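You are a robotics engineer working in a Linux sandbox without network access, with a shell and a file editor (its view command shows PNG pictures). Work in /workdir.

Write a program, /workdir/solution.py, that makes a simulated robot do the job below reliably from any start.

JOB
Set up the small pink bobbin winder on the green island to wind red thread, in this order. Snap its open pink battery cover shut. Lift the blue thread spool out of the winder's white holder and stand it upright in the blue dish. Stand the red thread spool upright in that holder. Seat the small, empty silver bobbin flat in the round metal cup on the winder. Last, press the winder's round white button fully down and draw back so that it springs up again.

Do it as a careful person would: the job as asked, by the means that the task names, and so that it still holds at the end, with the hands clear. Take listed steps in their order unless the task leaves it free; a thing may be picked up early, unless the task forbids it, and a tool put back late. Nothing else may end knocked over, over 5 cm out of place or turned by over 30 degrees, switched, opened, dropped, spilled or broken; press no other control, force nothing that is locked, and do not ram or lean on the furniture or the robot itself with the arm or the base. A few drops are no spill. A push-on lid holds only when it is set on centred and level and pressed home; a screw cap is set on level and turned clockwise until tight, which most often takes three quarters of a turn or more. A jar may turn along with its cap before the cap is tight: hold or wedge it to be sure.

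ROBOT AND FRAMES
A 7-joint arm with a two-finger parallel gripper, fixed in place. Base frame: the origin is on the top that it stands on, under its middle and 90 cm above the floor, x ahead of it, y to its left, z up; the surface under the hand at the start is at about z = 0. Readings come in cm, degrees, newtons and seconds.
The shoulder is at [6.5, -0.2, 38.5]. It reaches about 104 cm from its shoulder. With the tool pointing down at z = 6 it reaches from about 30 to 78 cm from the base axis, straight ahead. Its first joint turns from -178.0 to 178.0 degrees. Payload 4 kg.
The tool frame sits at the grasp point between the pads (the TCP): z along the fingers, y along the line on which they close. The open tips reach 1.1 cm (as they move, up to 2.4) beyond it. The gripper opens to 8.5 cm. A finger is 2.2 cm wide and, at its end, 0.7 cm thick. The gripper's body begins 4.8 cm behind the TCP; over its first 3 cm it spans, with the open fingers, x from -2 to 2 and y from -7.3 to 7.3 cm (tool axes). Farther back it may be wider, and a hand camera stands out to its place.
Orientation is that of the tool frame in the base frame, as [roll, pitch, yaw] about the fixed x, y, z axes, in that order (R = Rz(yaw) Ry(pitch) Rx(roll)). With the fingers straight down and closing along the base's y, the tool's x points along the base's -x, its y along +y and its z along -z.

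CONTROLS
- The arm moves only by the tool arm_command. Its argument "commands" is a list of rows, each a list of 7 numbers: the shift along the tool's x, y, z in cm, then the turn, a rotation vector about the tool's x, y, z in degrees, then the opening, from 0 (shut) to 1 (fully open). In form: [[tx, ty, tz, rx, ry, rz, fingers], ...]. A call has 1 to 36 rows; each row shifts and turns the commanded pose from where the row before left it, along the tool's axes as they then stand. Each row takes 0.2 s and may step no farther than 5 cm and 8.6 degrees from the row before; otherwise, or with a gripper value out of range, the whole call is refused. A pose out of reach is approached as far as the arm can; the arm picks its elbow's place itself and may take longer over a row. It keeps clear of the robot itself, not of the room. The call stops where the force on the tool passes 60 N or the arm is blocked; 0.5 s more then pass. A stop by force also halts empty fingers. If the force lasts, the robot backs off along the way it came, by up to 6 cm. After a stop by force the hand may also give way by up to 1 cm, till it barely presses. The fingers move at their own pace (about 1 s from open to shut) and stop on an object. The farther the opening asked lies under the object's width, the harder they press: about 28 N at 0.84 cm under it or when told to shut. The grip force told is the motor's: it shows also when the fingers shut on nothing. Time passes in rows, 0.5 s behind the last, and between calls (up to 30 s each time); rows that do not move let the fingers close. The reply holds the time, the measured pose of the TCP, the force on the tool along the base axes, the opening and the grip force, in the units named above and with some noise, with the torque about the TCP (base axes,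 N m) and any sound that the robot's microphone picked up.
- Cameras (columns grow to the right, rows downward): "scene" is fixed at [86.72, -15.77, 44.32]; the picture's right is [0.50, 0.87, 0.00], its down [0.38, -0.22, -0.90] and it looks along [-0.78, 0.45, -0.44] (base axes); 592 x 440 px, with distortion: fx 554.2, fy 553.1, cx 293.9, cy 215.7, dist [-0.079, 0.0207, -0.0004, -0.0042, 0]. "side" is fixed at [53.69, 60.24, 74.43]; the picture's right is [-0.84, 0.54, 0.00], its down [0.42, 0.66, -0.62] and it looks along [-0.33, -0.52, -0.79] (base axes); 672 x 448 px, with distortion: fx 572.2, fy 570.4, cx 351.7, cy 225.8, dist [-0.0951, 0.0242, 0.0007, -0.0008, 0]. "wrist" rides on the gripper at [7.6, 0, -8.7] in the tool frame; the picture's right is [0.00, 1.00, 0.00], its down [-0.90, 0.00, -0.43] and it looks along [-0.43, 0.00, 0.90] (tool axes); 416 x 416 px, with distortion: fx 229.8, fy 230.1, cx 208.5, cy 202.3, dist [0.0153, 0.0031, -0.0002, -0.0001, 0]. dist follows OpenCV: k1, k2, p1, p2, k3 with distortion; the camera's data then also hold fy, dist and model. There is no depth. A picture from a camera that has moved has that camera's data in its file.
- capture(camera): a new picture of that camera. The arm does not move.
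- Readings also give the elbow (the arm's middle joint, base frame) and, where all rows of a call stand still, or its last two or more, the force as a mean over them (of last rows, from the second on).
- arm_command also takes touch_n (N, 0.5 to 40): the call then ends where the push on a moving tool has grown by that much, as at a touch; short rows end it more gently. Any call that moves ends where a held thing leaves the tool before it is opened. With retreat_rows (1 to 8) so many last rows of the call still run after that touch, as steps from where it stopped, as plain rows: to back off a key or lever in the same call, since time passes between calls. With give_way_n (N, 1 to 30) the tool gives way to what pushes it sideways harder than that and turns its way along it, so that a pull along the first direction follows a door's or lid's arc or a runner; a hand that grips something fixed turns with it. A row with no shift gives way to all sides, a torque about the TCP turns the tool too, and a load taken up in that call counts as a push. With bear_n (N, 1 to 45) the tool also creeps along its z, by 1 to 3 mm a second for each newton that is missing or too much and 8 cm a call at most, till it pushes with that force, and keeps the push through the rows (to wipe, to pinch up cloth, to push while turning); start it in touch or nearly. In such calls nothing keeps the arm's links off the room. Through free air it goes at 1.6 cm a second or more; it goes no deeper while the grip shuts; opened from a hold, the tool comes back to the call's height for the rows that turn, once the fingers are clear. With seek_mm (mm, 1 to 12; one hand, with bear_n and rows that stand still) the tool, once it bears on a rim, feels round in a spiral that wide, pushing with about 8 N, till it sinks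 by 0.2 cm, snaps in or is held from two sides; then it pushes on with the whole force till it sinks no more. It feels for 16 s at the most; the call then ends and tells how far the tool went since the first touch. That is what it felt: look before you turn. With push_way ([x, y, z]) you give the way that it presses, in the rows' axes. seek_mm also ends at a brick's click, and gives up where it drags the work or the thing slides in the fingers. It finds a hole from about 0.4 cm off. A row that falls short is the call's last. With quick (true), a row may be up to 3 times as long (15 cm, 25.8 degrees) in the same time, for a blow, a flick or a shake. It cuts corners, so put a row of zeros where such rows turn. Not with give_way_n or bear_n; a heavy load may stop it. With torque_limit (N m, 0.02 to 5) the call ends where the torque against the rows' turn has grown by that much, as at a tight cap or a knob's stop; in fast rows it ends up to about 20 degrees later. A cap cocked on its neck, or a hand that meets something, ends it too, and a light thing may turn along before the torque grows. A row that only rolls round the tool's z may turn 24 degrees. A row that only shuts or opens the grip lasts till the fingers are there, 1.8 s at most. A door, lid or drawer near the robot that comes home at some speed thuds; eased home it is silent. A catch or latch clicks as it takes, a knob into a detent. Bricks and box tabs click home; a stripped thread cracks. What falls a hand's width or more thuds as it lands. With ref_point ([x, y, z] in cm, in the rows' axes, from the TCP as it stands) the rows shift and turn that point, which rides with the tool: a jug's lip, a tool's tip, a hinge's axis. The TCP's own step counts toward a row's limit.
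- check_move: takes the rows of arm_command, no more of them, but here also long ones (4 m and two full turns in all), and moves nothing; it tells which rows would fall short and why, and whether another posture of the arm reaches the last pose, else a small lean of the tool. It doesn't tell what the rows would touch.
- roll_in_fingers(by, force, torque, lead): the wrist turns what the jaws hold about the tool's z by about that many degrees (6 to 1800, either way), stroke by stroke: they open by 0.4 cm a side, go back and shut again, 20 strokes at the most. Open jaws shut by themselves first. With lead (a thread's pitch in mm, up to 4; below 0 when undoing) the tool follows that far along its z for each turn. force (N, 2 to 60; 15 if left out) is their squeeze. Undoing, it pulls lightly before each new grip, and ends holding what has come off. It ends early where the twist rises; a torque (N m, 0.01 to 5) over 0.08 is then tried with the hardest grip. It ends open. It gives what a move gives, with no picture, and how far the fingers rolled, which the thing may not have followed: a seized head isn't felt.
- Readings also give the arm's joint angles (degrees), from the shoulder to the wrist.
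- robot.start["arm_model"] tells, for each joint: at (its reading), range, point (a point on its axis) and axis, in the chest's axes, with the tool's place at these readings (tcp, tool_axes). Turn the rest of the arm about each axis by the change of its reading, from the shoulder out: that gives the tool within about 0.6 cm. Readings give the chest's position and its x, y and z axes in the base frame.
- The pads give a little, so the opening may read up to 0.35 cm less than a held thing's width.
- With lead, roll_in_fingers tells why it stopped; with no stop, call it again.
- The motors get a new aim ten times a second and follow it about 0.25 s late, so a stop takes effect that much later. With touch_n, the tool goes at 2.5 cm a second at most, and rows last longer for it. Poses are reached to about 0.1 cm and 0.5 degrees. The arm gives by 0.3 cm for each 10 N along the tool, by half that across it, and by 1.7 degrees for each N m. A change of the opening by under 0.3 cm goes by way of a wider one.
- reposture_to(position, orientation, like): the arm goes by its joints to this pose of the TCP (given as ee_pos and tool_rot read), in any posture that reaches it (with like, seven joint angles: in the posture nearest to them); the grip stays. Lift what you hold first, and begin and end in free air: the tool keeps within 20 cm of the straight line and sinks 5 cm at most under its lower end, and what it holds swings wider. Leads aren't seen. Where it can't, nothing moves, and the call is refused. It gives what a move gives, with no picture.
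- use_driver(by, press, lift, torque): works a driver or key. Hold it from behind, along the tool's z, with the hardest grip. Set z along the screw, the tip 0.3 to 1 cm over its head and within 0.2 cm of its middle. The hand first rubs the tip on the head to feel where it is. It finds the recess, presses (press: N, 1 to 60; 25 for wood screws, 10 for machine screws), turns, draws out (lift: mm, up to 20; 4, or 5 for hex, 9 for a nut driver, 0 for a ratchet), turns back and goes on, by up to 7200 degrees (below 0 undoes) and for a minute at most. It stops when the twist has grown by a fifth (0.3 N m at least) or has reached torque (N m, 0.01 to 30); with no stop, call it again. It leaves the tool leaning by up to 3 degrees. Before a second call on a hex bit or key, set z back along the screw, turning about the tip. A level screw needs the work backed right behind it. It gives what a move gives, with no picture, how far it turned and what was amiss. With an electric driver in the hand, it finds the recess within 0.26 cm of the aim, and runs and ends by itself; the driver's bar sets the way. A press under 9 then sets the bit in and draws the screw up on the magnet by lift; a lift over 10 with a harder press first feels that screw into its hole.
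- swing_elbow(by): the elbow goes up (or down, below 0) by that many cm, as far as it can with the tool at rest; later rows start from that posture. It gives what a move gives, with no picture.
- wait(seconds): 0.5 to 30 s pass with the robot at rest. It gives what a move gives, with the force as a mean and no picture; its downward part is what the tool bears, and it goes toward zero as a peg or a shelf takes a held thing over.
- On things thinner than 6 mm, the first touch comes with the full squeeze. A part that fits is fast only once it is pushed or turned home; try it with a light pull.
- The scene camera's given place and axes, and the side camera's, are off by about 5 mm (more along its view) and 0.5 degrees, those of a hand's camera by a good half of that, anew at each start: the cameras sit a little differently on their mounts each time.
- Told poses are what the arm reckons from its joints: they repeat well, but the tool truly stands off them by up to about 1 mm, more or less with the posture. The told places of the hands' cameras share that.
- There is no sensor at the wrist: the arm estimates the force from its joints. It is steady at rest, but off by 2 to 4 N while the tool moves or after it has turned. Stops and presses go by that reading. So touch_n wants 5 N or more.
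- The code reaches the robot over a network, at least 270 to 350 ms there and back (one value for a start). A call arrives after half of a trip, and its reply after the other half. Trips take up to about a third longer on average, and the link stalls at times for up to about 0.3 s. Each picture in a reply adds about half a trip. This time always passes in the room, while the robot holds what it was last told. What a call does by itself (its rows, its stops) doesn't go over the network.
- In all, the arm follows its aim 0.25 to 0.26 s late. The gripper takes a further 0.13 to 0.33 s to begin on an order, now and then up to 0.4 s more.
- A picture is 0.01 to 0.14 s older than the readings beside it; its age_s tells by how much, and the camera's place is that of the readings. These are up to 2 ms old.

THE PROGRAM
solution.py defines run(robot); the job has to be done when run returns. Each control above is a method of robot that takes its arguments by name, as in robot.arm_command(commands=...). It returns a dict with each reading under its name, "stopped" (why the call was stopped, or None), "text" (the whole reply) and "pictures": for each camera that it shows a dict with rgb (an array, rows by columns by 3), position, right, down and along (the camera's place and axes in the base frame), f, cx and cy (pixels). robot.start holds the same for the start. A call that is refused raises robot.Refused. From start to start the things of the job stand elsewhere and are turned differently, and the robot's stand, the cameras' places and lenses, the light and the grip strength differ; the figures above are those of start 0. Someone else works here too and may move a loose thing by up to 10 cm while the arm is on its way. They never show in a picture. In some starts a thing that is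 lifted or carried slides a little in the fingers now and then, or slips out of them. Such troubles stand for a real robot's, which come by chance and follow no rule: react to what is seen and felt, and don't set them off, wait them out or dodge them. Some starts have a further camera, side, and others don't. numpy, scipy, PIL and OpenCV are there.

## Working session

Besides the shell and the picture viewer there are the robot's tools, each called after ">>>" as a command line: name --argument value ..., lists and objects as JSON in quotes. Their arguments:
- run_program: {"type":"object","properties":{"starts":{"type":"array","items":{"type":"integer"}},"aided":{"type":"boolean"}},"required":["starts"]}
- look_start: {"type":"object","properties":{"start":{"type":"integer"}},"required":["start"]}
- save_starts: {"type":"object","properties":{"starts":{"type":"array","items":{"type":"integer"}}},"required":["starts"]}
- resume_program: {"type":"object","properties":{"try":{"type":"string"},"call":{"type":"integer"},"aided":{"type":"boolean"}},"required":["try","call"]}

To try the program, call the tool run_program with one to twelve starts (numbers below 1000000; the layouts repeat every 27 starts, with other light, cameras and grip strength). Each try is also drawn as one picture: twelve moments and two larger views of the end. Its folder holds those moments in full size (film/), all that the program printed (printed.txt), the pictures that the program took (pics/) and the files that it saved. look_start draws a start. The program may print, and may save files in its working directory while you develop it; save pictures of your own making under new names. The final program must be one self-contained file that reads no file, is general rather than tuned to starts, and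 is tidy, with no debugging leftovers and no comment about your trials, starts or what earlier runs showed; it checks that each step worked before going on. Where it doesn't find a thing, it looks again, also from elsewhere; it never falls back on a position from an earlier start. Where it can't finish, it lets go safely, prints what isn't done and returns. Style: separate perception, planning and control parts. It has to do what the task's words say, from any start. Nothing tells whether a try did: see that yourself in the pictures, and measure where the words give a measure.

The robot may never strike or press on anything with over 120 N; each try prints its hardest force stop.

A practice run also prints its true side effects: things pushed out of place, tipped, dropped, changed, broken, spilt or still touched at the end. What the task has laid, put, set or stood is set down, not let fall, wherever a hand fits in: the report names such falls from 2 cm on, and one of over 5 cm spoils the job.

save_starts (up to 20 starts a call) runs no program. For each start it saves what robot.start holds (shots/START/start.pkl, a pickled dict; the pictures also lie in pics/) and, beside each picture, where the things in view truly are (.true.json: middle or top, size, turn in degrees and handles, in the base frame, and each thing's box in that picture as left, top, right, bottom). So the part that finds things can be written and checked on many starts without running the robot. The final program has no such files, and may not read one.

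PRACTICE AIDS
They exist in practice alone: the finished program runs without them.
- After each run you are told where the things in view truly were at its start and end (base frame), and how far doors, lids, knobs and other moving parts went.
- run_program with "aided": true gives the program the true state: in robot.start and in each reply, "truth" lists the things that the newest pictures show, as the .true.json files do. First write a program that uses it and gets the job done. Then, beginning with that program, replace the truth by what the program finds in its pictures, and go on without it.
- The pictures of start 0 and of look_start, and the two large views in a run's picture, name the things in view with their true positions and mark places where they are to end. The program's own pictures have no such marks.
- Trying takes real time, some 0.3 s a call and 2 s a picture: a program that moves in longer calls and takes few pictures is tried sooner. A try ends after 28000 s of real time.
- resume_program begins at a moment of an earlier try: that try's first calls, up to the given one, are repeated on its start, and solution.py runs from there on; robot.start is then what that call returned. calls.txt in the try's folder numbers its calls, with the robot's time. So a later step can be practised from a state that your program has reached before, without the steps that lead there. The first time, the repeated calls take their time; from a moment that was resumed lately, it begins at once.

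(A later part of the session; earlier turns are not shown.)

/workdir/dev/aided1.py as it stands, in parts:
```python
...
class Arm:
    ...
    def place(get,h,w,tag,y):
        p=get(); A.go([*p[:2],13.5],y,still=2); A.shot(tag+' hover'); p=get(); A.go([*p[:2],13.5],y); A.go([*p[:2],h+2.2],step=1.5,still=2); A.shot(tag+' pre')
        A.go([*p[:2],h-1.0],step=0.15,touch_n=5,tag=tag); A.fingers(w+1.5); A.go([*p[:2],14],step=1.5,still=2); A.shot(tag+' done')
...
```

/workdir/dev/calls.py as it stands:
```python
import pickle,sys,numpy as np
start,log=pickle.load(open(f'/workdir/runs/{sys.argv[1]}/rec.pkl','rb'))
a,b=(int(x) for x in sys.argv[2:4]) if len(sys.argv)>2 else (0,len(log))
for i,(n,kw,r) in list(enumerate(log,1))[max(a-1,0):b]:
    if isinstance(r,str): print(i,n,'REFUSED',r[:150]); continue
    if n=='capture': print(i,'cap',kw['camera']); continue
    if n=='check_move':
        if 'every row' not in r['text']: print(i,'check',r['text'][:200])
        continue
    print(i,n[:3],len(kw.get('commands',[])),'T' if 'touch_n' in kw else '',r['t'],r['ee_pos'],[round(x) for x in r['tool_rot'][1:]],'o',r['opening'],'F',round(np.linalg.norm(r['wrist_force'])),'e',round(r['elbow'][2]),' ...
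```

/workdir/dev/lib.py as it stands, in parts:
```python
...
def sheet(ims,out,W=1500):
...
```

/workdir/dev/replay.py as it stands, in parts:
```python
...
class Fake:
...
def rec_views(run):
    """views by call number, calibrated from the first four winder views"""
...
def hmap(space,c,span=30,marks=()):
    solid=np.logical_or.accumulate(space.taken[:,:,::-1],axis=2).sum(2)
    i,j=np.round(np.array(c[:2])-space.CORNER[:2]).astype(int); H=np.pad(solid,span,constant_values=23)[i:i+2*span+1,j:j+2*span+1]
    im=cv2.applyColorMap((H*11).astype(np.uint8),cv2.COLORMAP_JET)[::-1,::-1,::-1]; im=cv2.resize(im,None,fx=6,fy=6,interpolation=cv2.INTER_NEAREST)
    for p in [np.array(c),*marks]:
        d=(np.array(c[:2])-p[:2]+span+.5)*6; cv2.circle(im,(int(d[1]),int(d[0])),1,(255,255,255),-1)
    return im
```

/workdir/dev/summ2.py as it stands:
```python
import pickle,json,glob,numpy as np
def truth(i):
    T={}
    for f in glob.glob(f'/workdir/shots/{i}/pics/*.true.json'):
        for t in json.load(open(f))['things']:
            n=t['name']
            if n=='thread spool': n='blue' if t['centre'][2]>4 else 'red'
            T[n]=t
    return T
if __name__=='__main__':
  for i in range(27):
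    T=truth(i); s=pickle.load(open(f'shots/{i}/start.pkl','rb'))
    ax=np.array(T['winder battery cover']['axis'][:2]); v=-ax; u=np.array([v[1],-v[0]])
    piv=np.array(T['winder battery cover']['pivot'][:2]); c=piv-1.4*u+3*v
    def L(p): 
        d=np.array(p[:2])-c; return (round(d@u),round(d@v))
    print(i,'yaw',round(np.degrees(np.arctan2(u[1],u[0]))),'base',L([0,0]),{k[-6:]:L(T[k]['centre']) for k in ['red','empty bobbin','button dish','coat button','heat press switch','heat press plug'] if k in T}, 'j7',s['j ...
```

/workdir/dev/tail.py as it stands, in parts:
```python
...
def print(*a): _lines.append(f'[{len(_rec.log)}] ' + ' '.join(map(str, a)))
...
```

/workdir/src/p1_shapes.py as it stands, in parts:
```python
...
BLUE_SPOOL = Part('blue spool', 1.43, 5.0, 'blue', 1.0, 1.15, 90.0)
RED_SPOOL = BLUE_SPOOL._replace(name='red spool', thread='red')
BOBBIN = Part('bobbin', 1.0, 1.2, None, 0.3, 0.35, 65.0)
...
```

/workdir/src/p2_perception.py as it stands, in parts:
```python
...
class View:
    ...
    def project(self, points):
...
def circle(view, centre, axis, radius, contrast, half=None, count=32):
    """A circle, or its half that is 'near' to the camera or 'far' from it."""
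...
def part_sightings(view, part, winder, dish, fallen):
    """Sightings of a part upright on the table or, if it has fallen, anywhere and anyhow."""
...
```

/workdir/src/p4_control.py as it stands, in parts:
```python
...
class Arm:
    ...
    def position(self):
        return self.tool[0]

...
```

View /workdir/runs/010_start2/film.png

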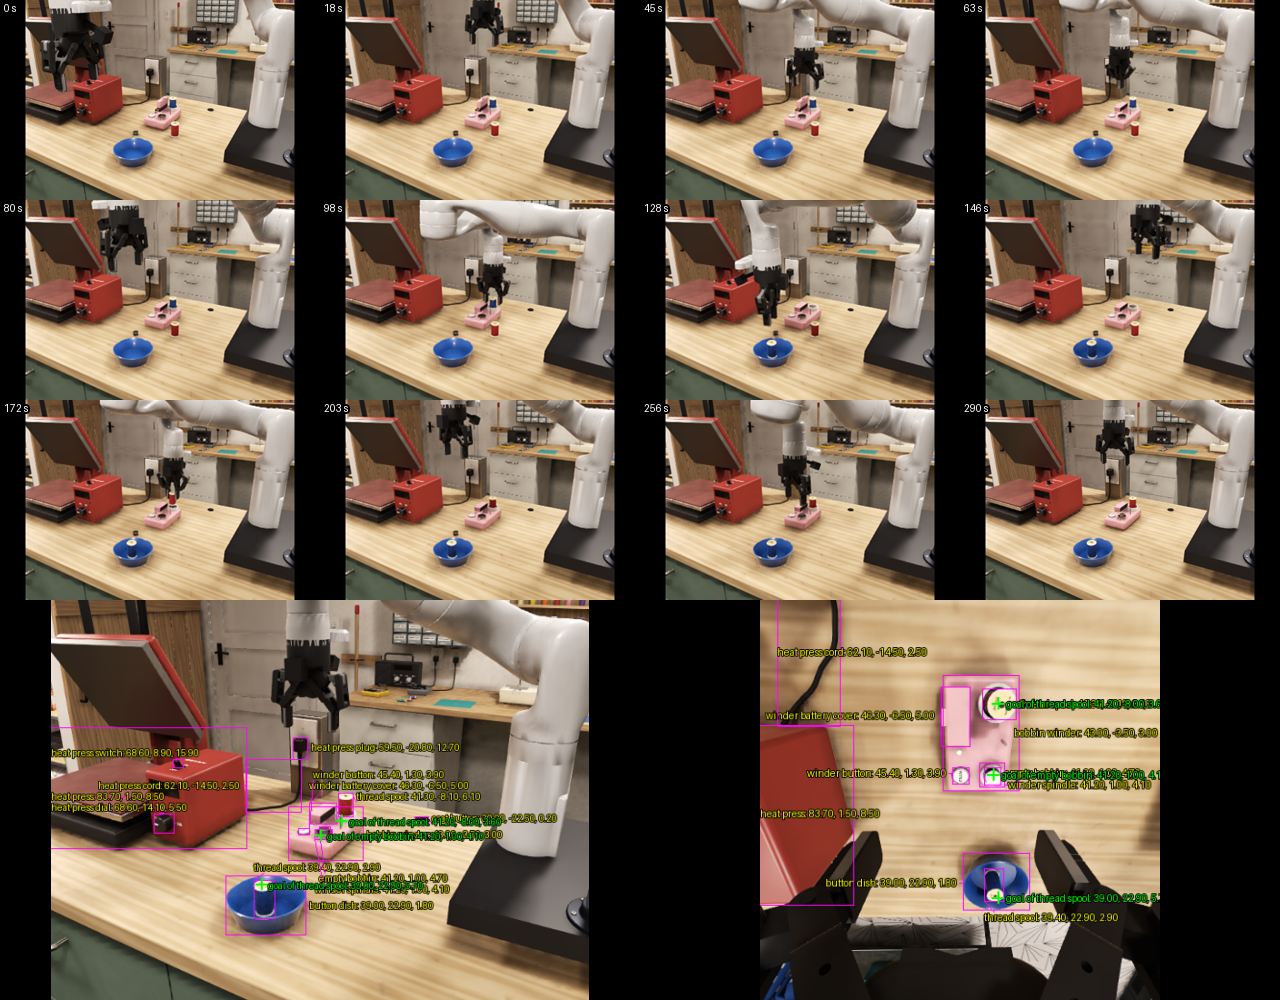

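>>> run_program --starts '[0,1,4,21,18,3]'

```text
start 0: the program ran to its end; ended at 268 s after 250 calls; force stops 0; side effects: none; picture: runs/011_start0/film.png
truly, at the start (base frame, cm): winder battery cover middle [44.7, 15.4, 7.2], turned to 90.0 degrees (shut 0.0, open 90.0); thread spool middle [41.2, 13.9, 6.1], turned 0.0 degrees; button dish middle [27.2, 30.8, 1.8], turned 161.0 degrees; thread spool middle [53.5, 17.2, 2.5], turned 162.0 degrees; winder spool holder top [41.2, 13.9, 3.6], turned 90.0 degrees; empty bobbin middle [24.8, 16.0, 0.6], turned 166.0 degrees; inside of the winder spindle top [41.2, 22.9, 4.1], turned 90.0 degrees; winder button middle [45.4, 23.2, 3.9], slid to -0.0 (shut 0.0, open 0.3); winder spindle middle [41.2, 22.9, 4.1], turned to 0.0 degrees (shut 0.0, open 360.0); bobbin winder middle [43.0, 18.4, 3.0], turned 90.0 degrees; rechargeable battery middle [45.6, 15.5, 4.3], turned 90.0 degrees; winder battery bay spring middle [45.6, 12.8, 4.3], slid to 0.17 (shut 0.0, open 0.3)
truly, at the end (base frame, cm): winder battery cover middle [46.3, 15.4, 5.0], turned to -0.0 degrees (shut 0.0, open 90.0); thread spool middle [27.3, 30.7, 2.9], turned 75.0 degrees; button dish middle [27.2, 30.8, 1.8], turned 161.0 degrees; thread spool middle [53.5, 17.2, 2.5], turned 162.0 degrees; winder spool holder top [41.2, 13.9, 3.6], turned 90.0 degrees; empty bobbin middle [24.8, 16.0, 0.6], turned 166.0 degrees; inside of the winder spindle top [41.2, 22.9, 4.1], turned 90.0 degrees; winder button middle [45.4, 23.2, 3.9], slid to -0.0 (shut 0.0, open 0.3)
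truly, parts that move: winder battery cover turns from 0 (shut) to 90 (open) degrees: 90 at the start, -0 to 90 on the way, -0 at the end; winder button slides from 0 (shut) to 3 (open) mm: -0 at the start, -0 to -0 on the way, -0 at the end; winder spindle turns from 0 (shut) to 360 (open) degrees: 0 at the start, 0 to 0 on the way, 0 at the end; winder battery bay spring slides from 0 (shut) to 3 (open) mm: 1.7 at the start, 1.7 to 1.7 on the way, 1.7 at the end; heat press switch turns from 0 (shut) to 50 (open) degrees: -0 at the start, -0 to -0 on the way, -0 at the end; heat press dial turns from 0 (shut) to 180 (open) degrees: 0 at the start, 0 to 0 on the way, 0 at the end; heat press lid turns from 0 (shut) to 58 (open) degrees: 57.7 at the start, 57.7 to 57.7 on the way, 57.7 at the end

start 1: the program ran to its end; ended at 308 s after 183 calls; force stops 0; side effects: hanger was pushed out of place; picture: runs/011_start1/film.png
truly, at the start (base frame, cm): winder battery cover middle [44.7, -2.9, 7.2], turned to 90.0 degrees (shut 0.0, open 90.0); thread spool middle [41.2, -4.4, 6.1], turned 0.0 degrees; button dish middle [49.8, 25.1, 1.8], turned -41.0 degrees; thread spool middle [53.1, -27.5, 2.5], turned -167.0 degrees; winder spool holder top [41.2, -4.4, 3.6], turned 90.0 degrees; empty bobbin middle [37.9, 19.4, 0.6], turned 53.0 degrees; inside of the winder spindle top [41.2, 4.6, 4.1], turned 90.0 degrees; winder button middle [45.4, 4.9, 3.9], slid to -0.0 (shut 0.0, open 0.3); heat press switch middle [68.6, 3.9, 15.9], turned to -0.0 degrees (shut 0.0, open 50.0); heat press plug middle [59.5, -25.8, 12.7], turned 180.0 degrees; rechargeable battery middle [45.6, -2.8, 4.3], turned 90.0 degrees; heat press cord middle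 [62.1, -19.5, 2.5]; heat press dial middle [68.6, 9.1, 5.5], turned to 0.0 degrees (shut 0.0, open 180.0); bobbin winder middle [43.0, 0.1, 3.0], turned 90.0 degrees; heat press lid middle [89.0, -5.0, 28.5], turned to 57.7 degrees (shut 0.0, open 58.0); winder spindle middle [41.2, 4.6, 4.1], turned to 0.0 degrees (shut 0.0, open 360.0)
truly, at the end (base frame, cm): winder battery cover middle [46.3, -3.0, 5.0], turned to -0.0 degrees (shut 0.0, open 90.0); thread spool middle [49.8, 25.0, 2.9], turned -13.0 degrees; button dish middle [49.8, 25.1, 1.8], turned -41.0 degrees; thread spool middle [53.1, -27.5, 2.5], turned -167.0 degrees; winder spool holder top [41.2, -4.4, 3.6], turned 89.0 degrees; empty bobbin middle [37.9, 19.4, 0.6], turned 53.0 degrees; inside of the winder spindle top [41.3, 4.6, 4.1], turned 89.0 degrees; winder button middle [45.5, 4.8, 3.9], slid to -0.0 (shut 0.0, open 0.3)
truly, parts that move: winder battery cover turns from 0 (shut) to 90 (open) degrees: 90 at the start, -0 to 90 on the way, -0 at the end; winder button slides from 0 (shut) to 3 (open) mm: -0 at the start, -0 to -0 on the way, -0 at the end; heat press switch turns from 0 (shut) to 50 (open) degrees: -0 at the start, -0 to -0 on the way, -0 at the end; heat press dial turns from 0 (shut) to 180 (open) degrees: 0 at the start, 0 to 0 on the way, 0 at the end; heat press lid turns from 0 (shut) to 58 (open) degrees: 57.7 at the start, 57.7 to 57.7 on the way, 57.7 at the end; winder spindle turns from 0 (shut) to 360 (open) degrees: 0 at the start, 0 to 0 on the way, 0 at the end; winder battery bay spring slides from 0 (shut) to 3 (open) mm: 1.7 at the start, 1.7 to 1.7 on the way, 1.7 at the end; top island drawer slides from 0 (shut) to 408 (open) mm: 0 at the start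, 0 to 0 on the way, 0 at the end

start 4: the program ran to its end; ended at 490 s after 269 calls; force stops 1, the hardest at 78 N; side effects: hanger was pushed out of place; picture: runs/011_start4/film.png
truly, at the start (base frame, cm): winder battery cover middle [44.7, 0.0, 7.2], turned to 90.0 degrees (shut 0.0, open 90.0); thread spool middle [41.2, -1.5, 6.1], turned 0.0 degrees; button dish middle [52.9, 27.0, 1.8], turned -10.0 degrees; thread spool middle [58.4, 2.1, 2.5], turned -119.0 degrees; winder spool holder top [41.2, -1.5, 3.6], turned 90.0 degrees; empty bobbin middle [58.5, 15.0, 0.6], turned -157.0 degrees; inside of the winder spindle top [41.2, 7.5, 4.1], turned 90.0 degrees; winder button middle [45.4, 7.8, 3.9], slid to -0.0 (shut 0.0, open 0.3); heat press switch middle [68.6, 8.9, 15.9], turned to -0.0 degrees (shut 0.0, open 50.0); rechargeable battery middle [45.6, 0.1, 4.3], turned 90.0 degrees; winder spindle middle [41.2, 7.5, 4.1], turned to 0.0 degrees (shut 0.0, open 360.0); heat press dial middle [68.6, 14.1, 5.5], turned to 0.0 degrees (shut 0.0, open 180.0); bobbin winder middle [43.0, 3.0, 3.0], turned 90.0 degrees; heat press plug middle [59.5, -20.8, 12.7], turned 180.0 degrees; heat press lid middle [89.0, 0.0, 28.5], turned to 57.7 degrees (shut 0.0, open 58.0); heat press cord middle [62.1, -14.5, 2.5]
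truly, at the end (base frame, cm): winder battery cover middle [46.3, 0.0, 5.0], turned to -0.0 degrees (shut 0.0, open 90.0); thread spool middle [53.0, 26.9, 2.9], turned 15.0 degrees; button dish middle [52.9, 27.0, 1.8], turned -10.0 degrees; thread spool middle [41.2, -1.6, 6.1], turned -45.0 degrees; winder spool holder top [41.2, -1.5, 3.6], turned 90.0 degrees; empty bobbin middle [41.3, 7.5, 4.7], turned 9.0 degrees; inside of the winder spindle top [41.2, 7.5, 4.1], turned 90.0 degrees; winder button middle [45.4, 7.8, 3.9], slid to -0.0 (shut 0.0, open 0.3)
truly, parts that move: winder battery cover turns from 0 (shut) to 90 (open) degrees: 90 at the start, -0 to 90 on the way, -0 at the end; winder button slides from 0 (shut) to 3 (open) mm: -0 at the start, -0 to -0 on the way, -0 at the end; heat press switch turns from 0 (shut) to 50 (open) degrees: -0 at the start, -0 to -0 on the way, -0 at the end; winder spindle turns from 0 (shut) to 360 (open) degrees: 0 at the start, -0.6 to 0 on the way, -0.6 at the end; heat press dial turns from 0 (shut) to 180 (open) degrees: 0 at the start, 0 to 0 on the way, 0 at the end; heat press lid turns from 0 (shut) to 58 (open) degrees: 57.7 at the start, 57.7 to 57.7 on the way, 57.7 at the end; winder battery bay spring slides from 0 (shut) to 3 (open) mm: 1.7 at the start, 1.7 to 1.7 on the way, 1.7 at the end; top island drawer slides from 0 (shut) to 408 (open) mm: 0 at the start, 0 to 0 on the way, 0 at the end

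start 21: the program ran to its end; ended at 340 s after 164 calls; force stops 0; side effects: none; picture: runs/011_start21/film.png
truly, at the start (base frame, cm): winder battery cover middle [44.7, -3.6, 7.2], turned to 90.0 degrees (shut 0.0, open 90.0); thread spool middle [41.2, -5.1, 6.1], turned 0.0 degrees; button dish middle [30.4, 26.0, 1.8], turned -13.0 degrees; thread spool middle [55.9, -20.5, 2.5], turned -58.0 degrees; winder spool holder top [41.2, -5.1, 3.6], turned 90.0 degrees; empty bobbin middle [49.1, 13.4, 0.6], turned 111.0 degrees; inside of the winder spindle top [41.2, 3.9, 4.1], turned 90.0 degrees; winder button middle [45.4, 4.2, 3.9], slid to -0.0 (shut 0.0, open 0.3); heat press switch middle [68.6, 3.9, 15.9], turned to -0.0 degrees (shut 0.0, open 50.0); rechargeable battery middle [45.6, -3.5, 4.3], turned 90.0 degrees; heat press plug middle [59.5, -25.8, 12.7], turned 180.0 degrees; winder spindle middle [41.2, 3.9, 4.1], turned to 0.0 degrees (shut 0.0, open 360.0); bobbin winder middle [43.0, -0.6, 3.0], turned 90.0 degrees; heat press dial middle [68.6, 9.1, 5.5], turned to 0.0 degrees (shut 0.0, open 180.0); heat press cord middle [62.1, -19.5, 2.5]; heat press lid middle [89.0, -5.0, 28.5], turned to 57.7 degrees (shut 0.0, open 58.0)
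truly, at the end (base frame, cm): winder battery cover middle [46.3, -3.6, 5.0], turned to -0.0 degrees (shut 0.0, open 90.0); thread spool middle [30.4, 25.8, 2.9], turned 29.0 degrees; button dish middle [30.4, 26.0, 1.8], turned -13.0 degrees; thread spool middle [41.2, -5.1, 6.1], turned 78.0 degrees; winder spool holder top [41.2, -5.1, 3.6], turned 90.0 degrees; empty bobbin middle [41.2, 3.9, 4.7], turned 15.0 degrees; inside of the winder spindle top [41.2, 3.9, 4.1], turned 90.0 degrees; winder button middle [45.4, 4.2, 3.9], slid to -0.0 (shut 0.0, open 0.3); winder spindle middle [41.2, 3.9, 4.1], turned to 8905.2 degrees (shut 0.0, open 360.0); bobbin winder middle [43.0, -0.6, 3.0], turned 90.0 degrees; heat press switch middle [68.6, 3.9, 15.9], turned to -0.0 degrees (shut 0.0, open 50.0); heat press dial middle [68.6, 9.1, 5.5], turned to 0.0 degrees (shut 0.0, open 180.0); heat press plug middle [59.5, -25.8, 12.7], turned 180.0 degrees; heat press cord middle [62.1, -19.5, 2.5]; coat button middle [30.0, -19.6, 0.2], turned 0.0 degrees; heat press middle [83.7, -3.5, 8.5], turned -180.0 degrees
truly, parts that move: winder battery cover turns from 0 (shut) to 90 (open) degrees: 90 at the start, -0 to 90 on the way, -0 at the end; winder button slides from 0 (shut) to 3 (open) mm: -0 at the start, -0 to 2.9 on the way, -0 at the end; heat press switch turns from 0 (shut) to 50 (open) degrees: -0 at the start, -0 to -0 on the way, -0 at the end; winder spindle turns from 0 (shut) to 360 (open) degrees: 0 at the start, 0 to 8905.2 on the way, 8905.2 at the end; heat press dial turns from 0 (shut) to 180 (open) degrees: 0 at the start, 0 to 0 on the way, 0 at the end; heat press lid turns from 0 (shut) to 58 (open) degrees: 57.7 at the start, 57.7 to 57.7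 on the way, 57.7 at the end; winder battery bay spring slides from 0 (shut) to 3 (open) mm: 1.7 at the start, 1.7 to 1.7 on the way, 1.7 at the end; top island drawer slides from 0 (shut) to 408 (open) mm: 0 at the start, 0 to 0 on the way, 0 at the end

start 18: the program ran to its end; ended at 419 s after 211 calls; force stops 8, the hardest at 77 N; side effects: none; picture: runs/011_start18/film.png
truly, at the start (base frame, cm): winder battery cover middle [54.7, 8.5, 7.2], turned to 90.0 degrees (shut 0.0, open 90.0); thread spool middle [53.3, 4.9, 6.1], turned 45.0 degrees; button dish middle [25.0, 24.7, 1.8], turned -67.0 degrees; thread spool middle [68.2, 7.6, 2.5], turned 124.0 degrees; winder spool holder top [53.3, 4.9, 3.6], turned 135.0 degrees; empty bobbin middle [44.7, 35.6, 0.6], turned -157.0 degrees; inside of the winder spindle top [47.0, 11.3, 4.1], turned 135.0 degrees; winder button middle [49.7, 14.5, 3.9], slid to -0.0 (shut 0.0, open 0.3); heat press switch middle [56.4, 40.7, 15.9], turned to -0.0 degrees (shut 0.0, open 50.0); heat press dial middle [52.7, 44.4, 5.5], turned to 0.0 degrees (shut 0.0, open 180.0); heat press lid middle [77.1, 48.8, 28.5], turned to 57.7 degrees (shut 0.0, open 58.0); heat press middle [72.3, 46.1, 8.5], turned -135.0 degrees; winder spindle middle [47.0, 11.3, 4.1], turned to 0.0 degrees (shut 0.0, open 360.0); bobbin winder middle [51.4, 9.4, 3.0], turned 135.0 degrees; rechargeable battery middle [55.3, 9.2, 4.3], turned 135.0 degrees
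truly, at the end (base frame, cm): winder battery cover middle [55.9, 9.6, 5.0], turned to -0.0 degrees (shut 0.0, open 90.0); thread spool middle [25.4, 24.6, 2.9], turned 64.0 degrees; button dish middle [25.0, 24.7, 1.8], turned -67.0 degrees; thread spool middle [68.2, 7.6, 2.5], turned 124.0 degrees; winder spool holder top [53.3, 4.9, 3.6], turned 135.0 degrees; empty bobbin middle [44.7, 35.6, 0.6], turned -157.0 degrees; inside of the winder spindle top [47.0, 11.3, 4.1], turned 135.0 degrees; winder button middle [49.7, 14.5, 3.9], slid to -0.0 (shut 0.0, open 0.3); heat press plug middle [70.9, 13.2, 12.7], turned -135.0 degrees; heat press cord middle [68.3, 19.5, 2.5]; bobbin winder middle [51.4, 9.4, 3.0], turned 135.0 degrees; winder spindle middle [47.0, 11.3, 4.1], turned to 0.0 degrees (shut 0.0, open 360.0); coat button middle [55.6, -13.2, 0.2], turned 45.0 degrees; heat press switch middle [56.4, 40.7, 15.9], turned to -0.0 degrees (shut 0.0, open 50.0); heat press lid middle [77.1, 48.8, 28.5], turned to 57.7 degrees (shut 0.0, open 58.0); heat press middle [72.3, 46.1, 8.5], turned -135.0 degrees
truly, parts that move: winder battery cover turns from 0 (shut) to 90 (open) degrees: 90 at the start, -0 to 90 on the way, -0 at the end; winder button slides from 0 (shut) to 3 (open) mm: -0 at the start, -0 to -0 on the way, -0 at the end; heat press switch turns from 0 (shut) to 50 (open) degrees: -0 at the start, -0 to -0 on the way, -0 at the end; heat press dial turns from 0 (shut) to 180 (open) degrees: 0 at the start, 0 to 0 on the way, 0 at the end; heat press lid turns from 0 (shut) to 58 (open) degrees: 57.7 at the start, 57.7 to 57.7 on the way, 57.7 at the end; winder spindle turns from 0 (shut) to 360 (open) degrees: 0 at the start, 0 to 0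 on the way, 0 at the end; winder battery bay spring slides from 0 (shut) to 3 (open) mm: 1.7 at the start, 1.7 to 1.7 on the way, 1.7 at the end

start 3: the program ran to its end; ended at 254 s after 168 calls; force stops 0; side effects: none; picture: runs/011_start3/film.png
truly, at the start (base frame, cm): winder battery cover middle [40.0, 1.0, 7.2], turned to 90.0 degrees (shut 0.0, open 90.0); thread spool middle [36.5, -0.5, 6.1], turned 0.0 degrees; button dish middle [34.2, 20.2, 1.8], turned 100.0 degrees; thread spool middle [40.8, -14.7, 2.5], turned -26.0 degrees; winder spool holder top [36.5, -0.5, 3.6], turned 90.0 degrees; empty bobbin middle [52.6, 8.8, 0.6], turned 81.0 degrees; inside of the winder spindle top [36.5, 8.5, 4.1], turned 90.0 degrees; winder button middle [40.7, 8.8, 3.9], slid to -0.0 (shut 0.0, open 0.3); winder spindle middle [36.5, 8.5, 4.1], turned to 0.0 degrees (shut 0.0, open 360.0); rechargeable battery middle [40.9, 1.1, 4.3], turned 90.0 degrees; bobbin winder middle [38.3, 4.0, 3.0], turned 90.0 degrees; heat press switch middle [68.6, 3.9, 15.9], turned to -0.0 degrees (shut 0.0, open 50.0); heat press dial middle [68.6, 9.1, 5.5], turned to 0.0 degrees (shut 0.0, open 180.0)
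truly, at the end (base frame, cm): winder battery cover middle [41.6, 1.0, 5.0], turned to -0.0 degrees (shut 0.0, open 90.0); thread spool middle [34.3, 20.2, 2.9], turned 45.0 degrees; button dish middle [34.2, 20.2, 1.8], turned 100.0 degrees; thread spool middle [40.8, -14.7, 2.5], turned -26.0 degrees; winder spool holder top [36.5, -0.5, 3.6], turned 90.0 degrees; empty bobbin middle [52.6, 8.8, 0.6], turned 81.0 degrees; inside of the winder spindle top [36.5, 8.5, 4.1], turned 90.0 degrees; winder button middle [40.7, 8.8, 3.9], slid to -0.0 (shut 0.0, open 0.3)
truly, parts that move: winder battery cover turns from 0 (shut) to 90 (open) degrees: 90 at the start, -0 to 90 on the way, -0 at the end; winder button slides from 0 (shut) to 3 (open) mm: -0 at the start, -0 to -0 on the way, -0 at the end; winder spindle turns from 0 (shut) to 360 (open) degrees: 0 at the start, 0 to 0 on the way, -0 at the end; heat press switch turns from 0 (shut) to 50 (open) degrees: -0 at the start, -0 to -0 on the way, -0 at the end; heat press dial turns from 0 (shut) to 180 (open) degrees: 0 at the start, 0 to 0 on the way, 0 at the end; winder battery bay spring slides from 0 (shut) to 3 (open) mm: 1.7 at the start, 1.7 to 1.7 on the way, 1.7 at the end; heat press lid turns from 0 (shut) to 58 (open) degrees: 57.7 at the start, 57.7 to 57.7 on the way, 57.7 at the end
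```

```bash
cd /workdir; for s in 0 1 3 4 18 21; do echo == $s; grep -v -E "\] (held|dish|pre) " runs/011_start$s/notes.txt | cut -c1-220; done
```

```text
== 0
[46] hover blue spool 0.73 [-0.    0.04 -0.  ] -91 0.0
[60] blue stopped [-0.09  0.04  0.01]
[63] in dish 0.73 [-0.05 -0.08  2.5 ]
[101] Setback: the arm didn't get where it was sent (out of reach).
[119] Setback: the arm didn't get where it was sent (out of reach).
[138] Setback: the arm didn't get where it was sent (out of reach).
[157] Setback: the arm didn't get where it was sent (out of reach).
[176] Setback: the arm didn't get where it was sent (out of reach).
[195] Setback: the arm didn't get where it was sent (out of reach).
[214] Setback: the arm didn't get where it was sent (out of reach).
[248] Setback: the arm didn't get where it was sent (out of reach).
[249] Gave up, as it went wrong too often. Not done: stand the red spool in the holder, seat the bobbin in the cup, make sure that the blue spool still stands, press the button.
== 1
[45] hover blue spool 0.72 [-0.01 -0.   -0.  ] -90 0.0
[59] blue stopped [0.04 0.14 0.01]
[62] in dish 0.71 [0.04 0.1  2.5 ]
[94] Setback: the arm didn't get where it was sent (stopped in row 10: the arm was blocked (upper arm on something outside); the commanded pose is now the measured one).
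[99] Setback: the arm didn't get where it was sent (out of reach).
[182] Gave up, as the red spool was not found. Not done: stand the red spool in the holder, seat the bobbin in the cup, make sure that the blue spool still stands, press the button.
== 3
[46] hover blue spool 0.72 [-0.03  0.03  0.  ] -91 0.0
[60] blue stopped [-0.02  0.05 -0.  ]
[63] in dish 0.74 [-0.06  0.13  2.5 ]
[167] Gave up, as the red spool was not found. Not done: stand the red spool in the holder, seat the bobbin in the cup, make sure that the blue spool still stands, press the button.
== 4
[38] hover blue spool 0.77 [-0.03  0.03 -0.  ] -90 0.0
[50] blue stopped [0.02 0.05 0.03]
[53] in dish 0.66 [-0.    0.11  2.5 ]
[76] hover red spool 0.92 [ 0.03 -0.01  0.  ] -165 10.0
[87] red spool stopped [-0.07 -0.09  0.01]
[94] seat red spool [-0.04 -0.12  0.17] 1.0 0.83
[118] hover bobbin 0.84 [ 0.33 -0.02  0.  ] 105 0.0
[131] bobbin stopped [ 0.01 -0.07 -0.02]
[138] seat bobbin [0.02 0.17 0.17] 13.3 0.68
[138] seat bobbin [0.17 0.21 0.29] 32.0 0.76
[138] Setback: the bobbin doesn't sit right.
[143] hover bobbin 0.04 [-0.01  0.04 -0.  ] -122 0.0
[143] Setback: the bobbin isn't where it was.
[178] located Pose(centre=array([ 60.07030229, -26.38674391,   0.76142112]), axis=array([ 0.00655166, -0.89660108,  0.44279068])) 0.6767676767676768
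[187] Setback: the arm didn't get where it was sent (stopped in row 14: the force on the tool passed its limit at 78 N (the readings are from after the stop); the commanded pose is now the measured one).
[195] Setback: the arm didn't get where it was sent (out of reach).
[252] Setback: the arm didn't get where it was sent (stopped in row 13: the arm was blocked (forearm on something outside); the commanded pose is now the measured one).
[257] Setback: the arm didn't get where it was sent (stopped in row 3: the arm was blocked; the commanded pose is now the measured one).
[262] Setback: the arm didn't get where it was sent (stopped in row 3: the arm was blocked; the commanded pose is now the measured one).
[267] Setback: the arm didn't get where it was sent (stopped in row 3: the arm was blocked (forearm on something outside); the commanded pose is now the measured one).
[268] Gave up, as it went wrong too often. Not done: seat the bobbin in the cup, make sure that the blue spool still stands, press the button.
== 18
[40] hover blue spool 0.79 [-0.03  0.04  0.  ] -45 0.0
[54] blue stopped [ 0.11  0.07 -0.  ]
[57] in dish 0.75 [ 0.19 -0.03  2.5 ]
[76] Setback: the arm didn't get where it was sent (stopped in row 16: the force on the tool passed its limit at 71 N (the readings are from after the stop); the commanded pose is now the measured one).
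[95] Setback: the arm didn't get where it was sent (stopped in row 16: the force on the tool passed its limit at 74 N (the readings are from after the stop); the commanded pose is now the measured one).
[114] Setback: the arm didn't get where it was sent (stopped in row 16: the force on the tool passed its limit at 76 N (the readings are from after the stop); the commanded pose is now the measured one).
[133] Setback: the arm didn't get where it was sent (stopped in row 16: the force on the tool passed its limit at 74 N (the readings are from after the stop); the commanded pose is now the measured one).
[152] Setback: the arm didn't get where it was sent (stopped in row 16: the force on the tool passed its limit at 74 N (the readings are from after the stop); the commanded pose is now the measured one).
[171] Setback: the arm didn't get where it was sent (stopped in row 16: the force on the tool passed its limit at 75 N (the readings are from after the stop); the commanded pose is now the measured one).
[190] Setback: the arm didn't get where it was sent (stopped in row 16: the force on the tool passed its limit at 77 N (the readings are from after the stop); the commanded pose is now the measured one).
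[209] Setback: the arm didn't get where it was sent (stopped in row 16: the force on the tool passed its limit at 76 N (the readings are from after the stop); the commanded pose is now the measured one).
[210] Gave up, as it went wrong too often. Not done: stand the red spool in the holder, seat the bobbin in the cup, make sure that the blue spool still stands, press the button.
== 21
[48] hover blue spool 0.79 [-0.04  0.04  0.  ] -90 0.0
[61] blue stopped [-0.12 -0.12  0.  ]
[64] in dish 0.78 [-0.08 -0.05  2.5 ]
[93] hover red spool 0.95 [0.03 0.02 0.  ] -225 10.0
[107] red spool stopped [0.05 0.04 0.04]
[114] seat red spool [ 0.01 -0.08  0.1 ] 2.0 0.82
[128] hover bobbin 0.68 [0.15 0.01 0.  ] -90 0.0
[141] bobbin stopped [-0.04  0.08  0.51]
[144] bobbin stopped [ 0.04 -0.03  0.01]
[151] seat bobbin [-0.08 -0.02 -0.01] 6.7 0.91
[154] in dish 0.74 [-0.11 -0.04  2.5 ]
[163] button True True
[163] The winder is set up.
```

```bash
cd /workdir; python3 dev/calls.py 011_start0 64 120 | cut -c1-260; echo; python3 dev/calls.py 011_start18 58 80 | cut -c1-200
```

```text
64 cap scene
65 cap side
66 arm 12  145.3 [27.23, 30.71, 28.95] [1, -15] o 4.37 F 4 e 60 j7 -7  
67 arm 1  146.9 [27.23, 30.71, 28.93] [1, -15] o 8.51 F 4 e 60 j7 -7  
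69 arm 18  151.7 [57.24, 15.87, 29.02] [0, -20] o 8.51 F 3 e 59 j7 5  
70 cap wrist
72 arm 22  157.8 [49.72, 15.86, 29.04] [0, -160] o 8.51 F 4 e 56 j7 -124  
73 cap wrist
74 cap scene
75 cap side
77 arm 12  163.1 [52.13, 33.73, 28.98] [0, -160] o 8.51 F 5 e 54 j7 -156  
78 cap wrist
80 arm 12  167.2 [35.24, 27.67, 28.98] [0, -160] o 8.51 F 3 e 56 j7 -140  
81 cap wrist
83 arm 15  172.0 [23.73, 16.09, 28.94] [0, -80] o 8.51 F 3 e 70 j7 -59  
84 swi 0  174.2 [23.7, 16.13, 28.98] [0, -80] o 8.51 F 4 e 55 j7 -33  
85 cap wrist
87 arm 12  178.3 [21.64, 34.06, 29.04] [0, -80] o 8.51 F 4 e 56 j7 -78  
88 cap wrist
89 cap scene
90 cap side
92 arm 12  183.5 [3.68, 30.07, 28.99] [0, -80] o 8.51 F 4 e 54 j7 -95  
93 cap wrist
95 arm 12  187.7 [-15.35, 35.0, 28.94] [0, -80] o 8.51 F 4 e 54 j7 -136  
96 cap wrist
97 check would fall short: row 3, 4, 5, 6, 7, 8, 9, 10 (row 3: the arm would meet the robot's body; short by 3.0 cm and 1.0 degrees; another posture of the arm reaches the last pose)
98 check would fall short: row 3, 4, 5, 6, 7, 8, 9, 10 (row 3: the arm would meet the robot's body; short by 4.4 cm and 0.0 degrees; another posture of the arm reaches the last pose)
100 arm 36  191.1 [-8.41, 29.45, 28.95] [0, -74] o 8.51 F 4 e 57 j7 -118  
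101 arm 4  192.1 [-8.4, 29.47, 28.92] [0, -74] o 8.51 F 4 e 57 j7 -118  
102 arm 7  194.4 [-8.39, 29.47, 28.92] [0, -74] o 8.51 F 4 e 58 j7 -117  
103 cap scene
104 cap side
105 check would fall short: row 2, 3, 4, 5, 6, 7, 8, 9, 10, 11 (row 2: the arm would meet the robot's body; short by 7.1 cm and 0.0 degrees; another posture of the arm reaches the last pose)
106 check would fall short: row 2, 3, 4, 5, 6, 7, 8, 9, 10, 11 (row 2: the arm would meet the robot's body; short by 7.0 cm and 2.0 degrees; another posture of the arm reaches the last pose)
107 check would fall short: row 2, 3, 4, 5, 6, 7, 8, 9, 10, 11 (row 2: the arm would meet the robot's body; short by 7.0 cm and 4.0 degrees; another posture of the arm reaches the last pose)
108 check would fall short: row 2, 3, 4, 5, 6, 7, 8, 9, 10, 11 (row 2: the arm would meet the robot's body; short by 7.1 cm and 4.0 degrees; another posture of the arm reaches the last pose)
109 check would fall short: row 2, 3, 4, 5, 6, 7, 8, 9, 10 (row 2: the arm would meet the robot's body; short by 7.1 cm and 6.0 degrees; another posture of the arm reaches the last pose)
110 check would fall short: row 2, 3, 4, 5, 6, 7, 8, 9, 10, 11 (row 2: the arm would meet the robot's body; short by 7.2 cm and 6.0 degrees; another posture of the arm reaches the last pose)
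111 check would fall short: row 2, 3, 4, 5, 6, 7, 8, 9, 10 (row 2: the arm would meet the robot's body; short by 7.0 cm and 8.0 degrees; another posture of the arm reaches the last pose)
112 check would fall short: row 2, 3, 4, 5, 6, 7, 8, 9, 10, 11 (row 2: the arm would meet the robot's body; short by 7.3 cm and 8.0 degrees; another posture of the arm reaches the last pose)
113 check would fall short: row 2, 3, 4, 5, 6, 7, 8, 9, 10 (row 2: the arm would meet the robot's body; short by 7.2 cm and 10.0 degrees; another posture of the arm reaches the last pose)
114 check would fall short: row 2, 3, 4, 5, 6, 7, 8, 9, 10, 11 (row 2: the arm would meet the robot's body; short by 7.2 cm and 10.0 degrees; another posture of the arm reaches the last pose)
115 check would fall short: row 2, 3, 4, 5, 6, 7, 8, 9, 10 (row 2: the arm would meet the robot's body; short by 7.2 cm and 14.0 degrees; another posture of the arm reaches the last pose)
116 check would fall short: row 2, 3, 4, 5, 6, 7, 8, 9, 10, 11 (row 2: the arm would meet the robot's body; short by 7.2 cm and 12.0 degrees; another posture of the arm reaches the last pose)
117 check would fall short: row 2, 3, 4, 5, 6, 7, 8, 9, 10, 11 (row 2: the arm would meet the robot's body; short by 7.3 cm and 16.0 degrees; another posture of the arm reaches the last pose)
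119 arm 16  201.4 [-8.38, 29.44, 29.02] [0, -74] o 8.51 F 5 e 58 j7 -117  
120 arm 7  203.7 [-8.38, 29.43, 29.02] [0, -74] o 8.51 F 5 e 58 j7 -117  

58 cap scene
59 cap side
60 arm 12  135.0 [25.42, 24.54, 29.01] [1, -15] o 4.44 F 1 e 57 j7 10  
61 arm 1  136.8 [25.42, 24.54, 28.99] [1, -15] o 8.49 F 1 e 56 j7 10  
63 arm 24  142.8 [71.49, 5.14, 28.9] [0, -40] o 8.49 F 1 e 53 j7 -20  
64 cap wrist
66 arm 12  147.1 [69.53, 8.42, 28.95] [0, 30] o 8.49 F 1 e 54 j7 50  
67 arm 12  150.4 [67.62, 11.66, 28.92] [0, 100] o 8.49 F 2 e 56 j7 118  
68 cap wrist
70 arm 35  159.3 [60.7, 1.26, 28.92] [0, -140] o 8.49 F 4 e 56 j7 -98  
71 cap wrist
73 arm 12  163.6 [71.15, -8.03, 28.86] [0, -80] o 8.49 F 1 e 55 j7 -50  
74 cap wrist
76 arm 17  169.0 [70.36, 8.1, 20.24] [0, -75] o 8.49 F 6 e 52 j7 -46 stopped in row 16: the force on the tool passed it 
77 arm 7  171.7 [70.42, 8.12, 20.71] [0, -75] o 8.52 F 9 e 51 j7 -53  
78 cap scene
79 cap side
```

View /workdir/runs/011_start18/film.png

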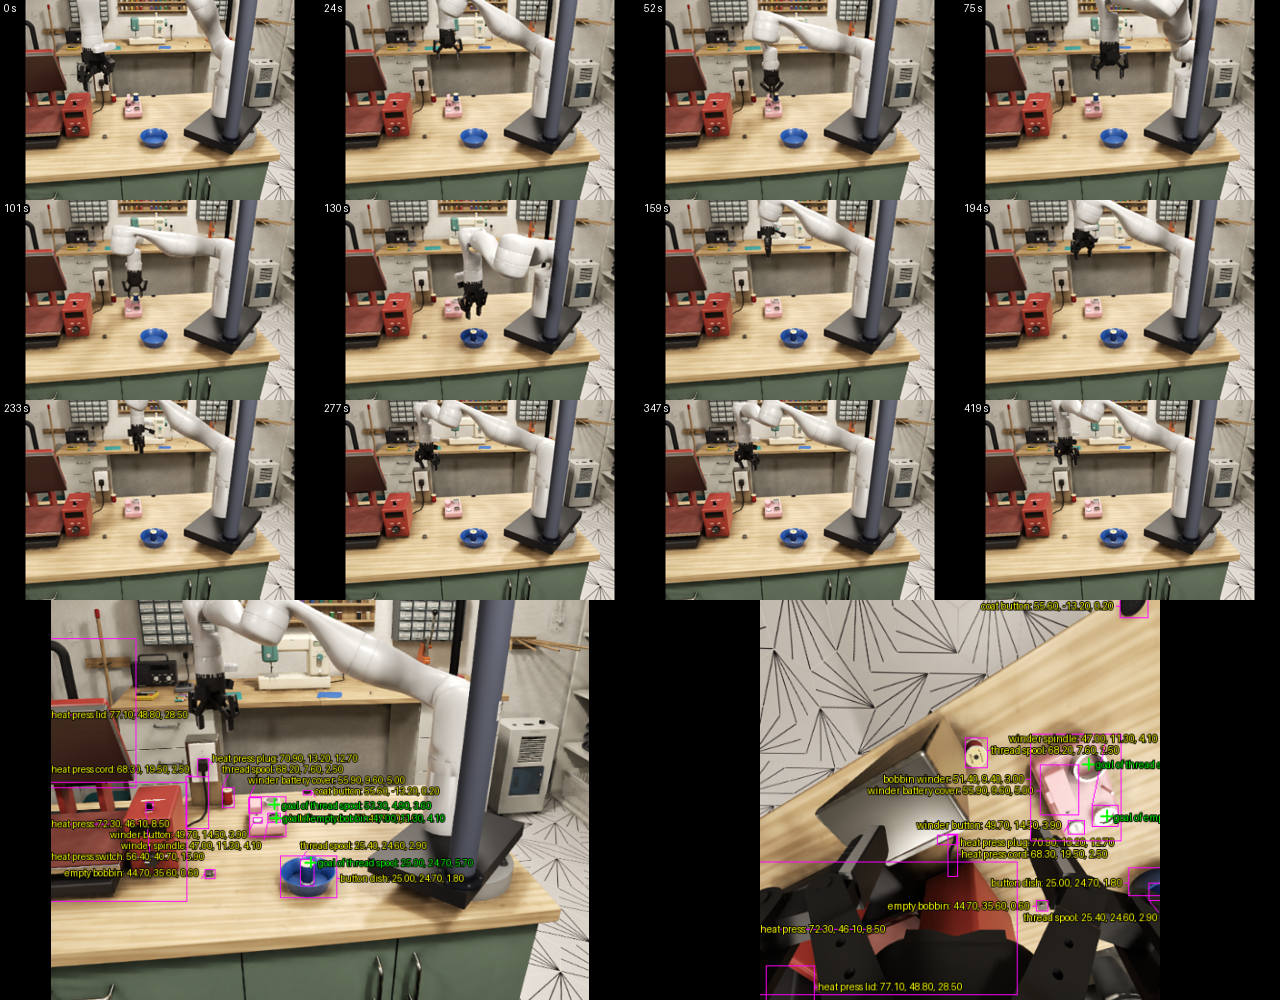

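```bash
cd /workdir; cat > dev/t13.py <<'E'
# sightings of a part in recorded views: t13.py RUN part first last
from replay import *
run,name,a,b=sys.argv[1],sys.argv[2],int(sys.argv[3]),int(sys.argv[4])
part=dict(red=RED_SPOOL,blue=BLUE_SPOOL,bobbin=BOBBIN)[name]
V,W=rec_views(run); ims=[]
for i,v in V.items():
    if a<=i<=b:
        S=part_sightings(v,part,W,None,len(sys.argv)>5)
        print(i,v.position.round(0),[(round(s.score,2),s.place.round(1).tolist()) for s in S[:3]])
        im=v.rgb.astype(np.uint8).copy()
        for s in S[:3]:
            p=v.project(s.place).astype(int); cv2.circle(im,tuple(p.tolist()),16,(0,255,0),1); cv2.putText(im,f'{s.score:.2f}',(int(p[0])+16,int(p[1])),0,.5,(0,0,255),2)
        cv2.putText(im,str(i),(2,16),0,.6,(255,0,255),2); ims.append(im)
sheet(ims,'/workdir/dev/a.png',1700)
E
cd dev; python3 t13.py 011_start18 red 58 75
```

```text
58 [-32.  96.  63.] [(0.91, [69.1, 7.9, 2.5])]
59 [ 74. -40.  66.] [(0.88, [68.4, 7.1, 2.5])]
64 [77.  0. 38.] [(0.71, [68.2, 7.6, 2.5])]
68 [66. 19. 38.] [(0.83, [68.2, 7.5, 2.5]), (0.14, [62.5, 29.1, 2.5])]
71 [55. -4. 38.] [(0.95, [68.3, 7.6, 2.5])]
74 [ 72. -16.  38.] [(0.84, [68.2, 7.7, 2.5])]
```

View /workdir/dev/a.png

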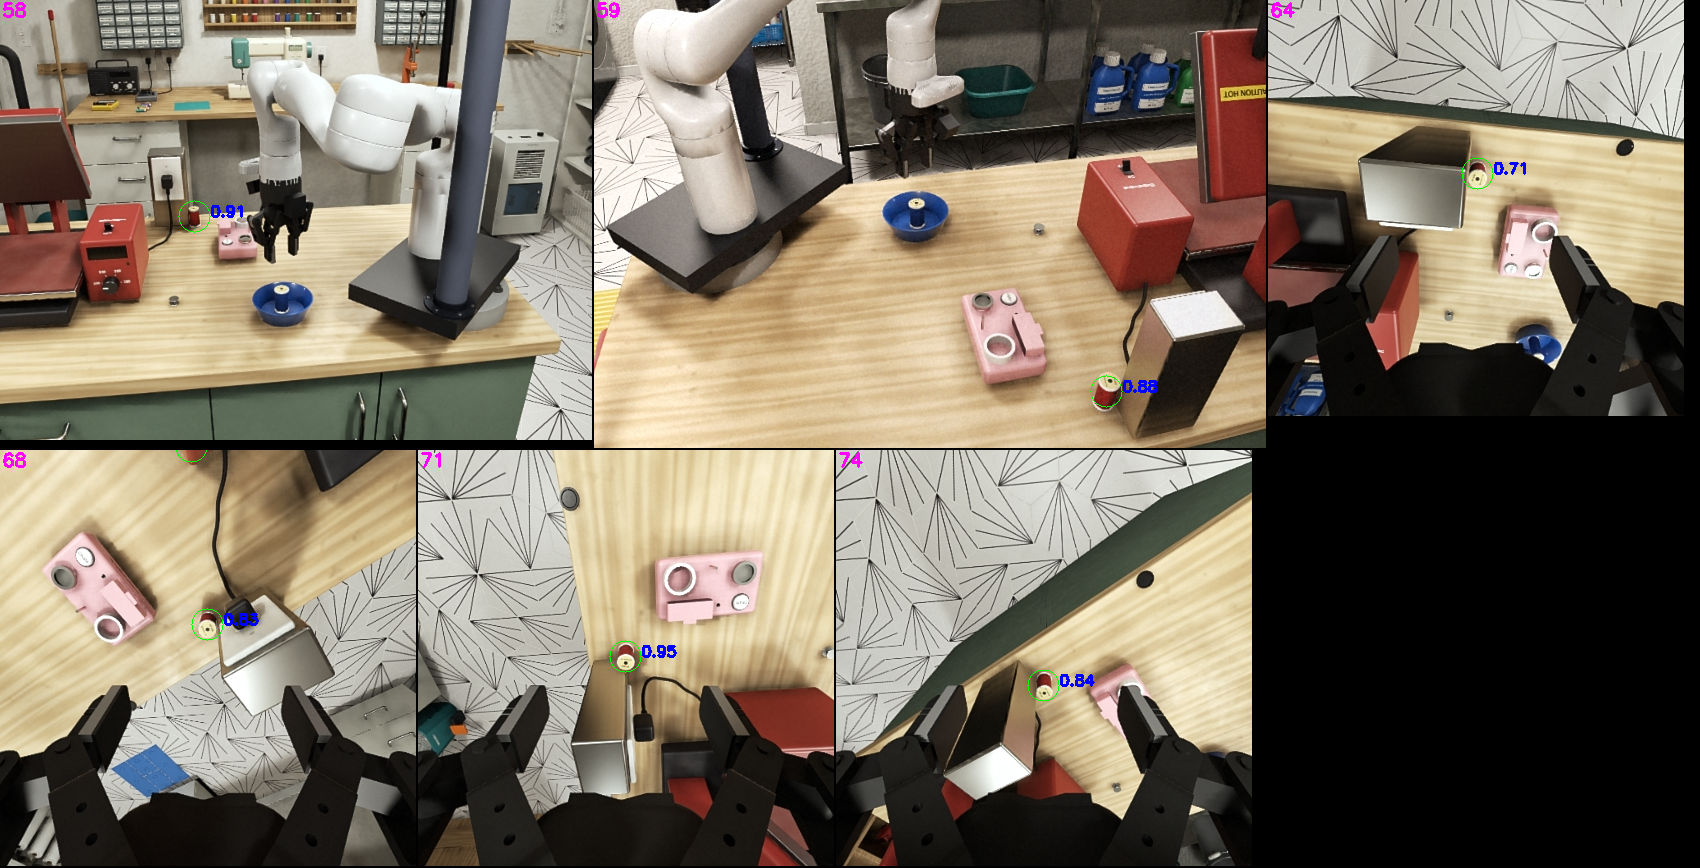

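```bash
cd /workdir/dev; cat t11.py; cat > t14.py <<'E'
from replay import *
import lib
ims=[]
orig=lib.rank_by_room
def rk(space,options,points,current,above):
    r=orig(space,options,points,current,above)
    print(lib.FAKE.i,[(round(h.yaw),h.lean,round(room,1)) for h,room in r[:6]])
    if len(ims)<12: ims.append(hmap(space,r[0][0].position,20))
    return r
lib.rank_by_room=rk
f=Fake(sys.argv[1]); f.log=f.log[:int(sys.argv[2])]; lib.FAKE=f
try: lib.run(f)
except Done as e: print(e)
sheet(ims,'/workdir/dev/a.png',1500)
E
python3 t14.py 011_start18 76 | grep -v -E "^(held|dish|pre)"
```

```text
from replay import *
ims=[]; _r=lib.rank_by_room
def rr(space,hands,points,cur):
    R=_r(space,hands,points,cur); h=R[0][0]; print(lib.FAKE.i,'room',[(round(x.yaw),x.lean,round(r,1)) for x,r in R[:3]]); ims.append(hmap(space,h.position,marks=h.position+rotation_of(h).apply(points[::3]))); return R
lib.rank_by_room=rr
_p=lib.part_sightings
def ps(*a):
    S=_p(*a); print(lib.FAKE.i,[(round(s.score,2),s.place.round(1)) for s in S[:2]]); return S
lib.part_sightings=ps
replay(sys.argv[1]); sheet(ims,'a.png')
30 [(-30, 0.0, -0.5), (-45, 0.0, -0.5), (-15, 0.0, -0.5), (-60, 0.0, -0.5), (0, 0.0, -0.5), (-75, 0.0, -0.5)]
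36 [(-15, 0.0, 1.5), (60, 0.0, 1.5), (-30, 0.0, 0.9), (0, 0.0, 0.9), (15, 0.0, 0.9), (30, 0.0, 0.5)]
hover blue spool 0.79 [-0.03  0.04  0.  ] -45 0.0
blue stopped [ 0.11  0.07 -0.  ]
in dish 0.75 [ 0.19 -0.03  2.5 ]
68 [(-75, 0.0, -0.5), (-60, 0.0, -0.5), (-45, 0.0, -0.5), (-90, 0.0, -0.5), (-30, 0.0, -0.5), (-15, 0.0, -0.5)]
71 [(-75, 0.0, -0.5), (-90, 0.0, -0.5), (-60, 0.0, -0.5), (-105, 0.0, -0.5), (-120, 0.0, -0.5), (-135, 0.0, -0.5)]
74 [(-75, 0.0, -0.5), (-60, 0.0, -0.5), (-90, 0.0, -0.5), (-45, 0.0, -0.5), (-105, 0.0, -0.5), (-30, 0.0, -0.5)]
Setback: the arm didn't get where it was sent (stopped in row 16: the force on the tool passed its limit at 71 N (the readings are from after the stop); the commanded pose is now the measured one).
end of log
```

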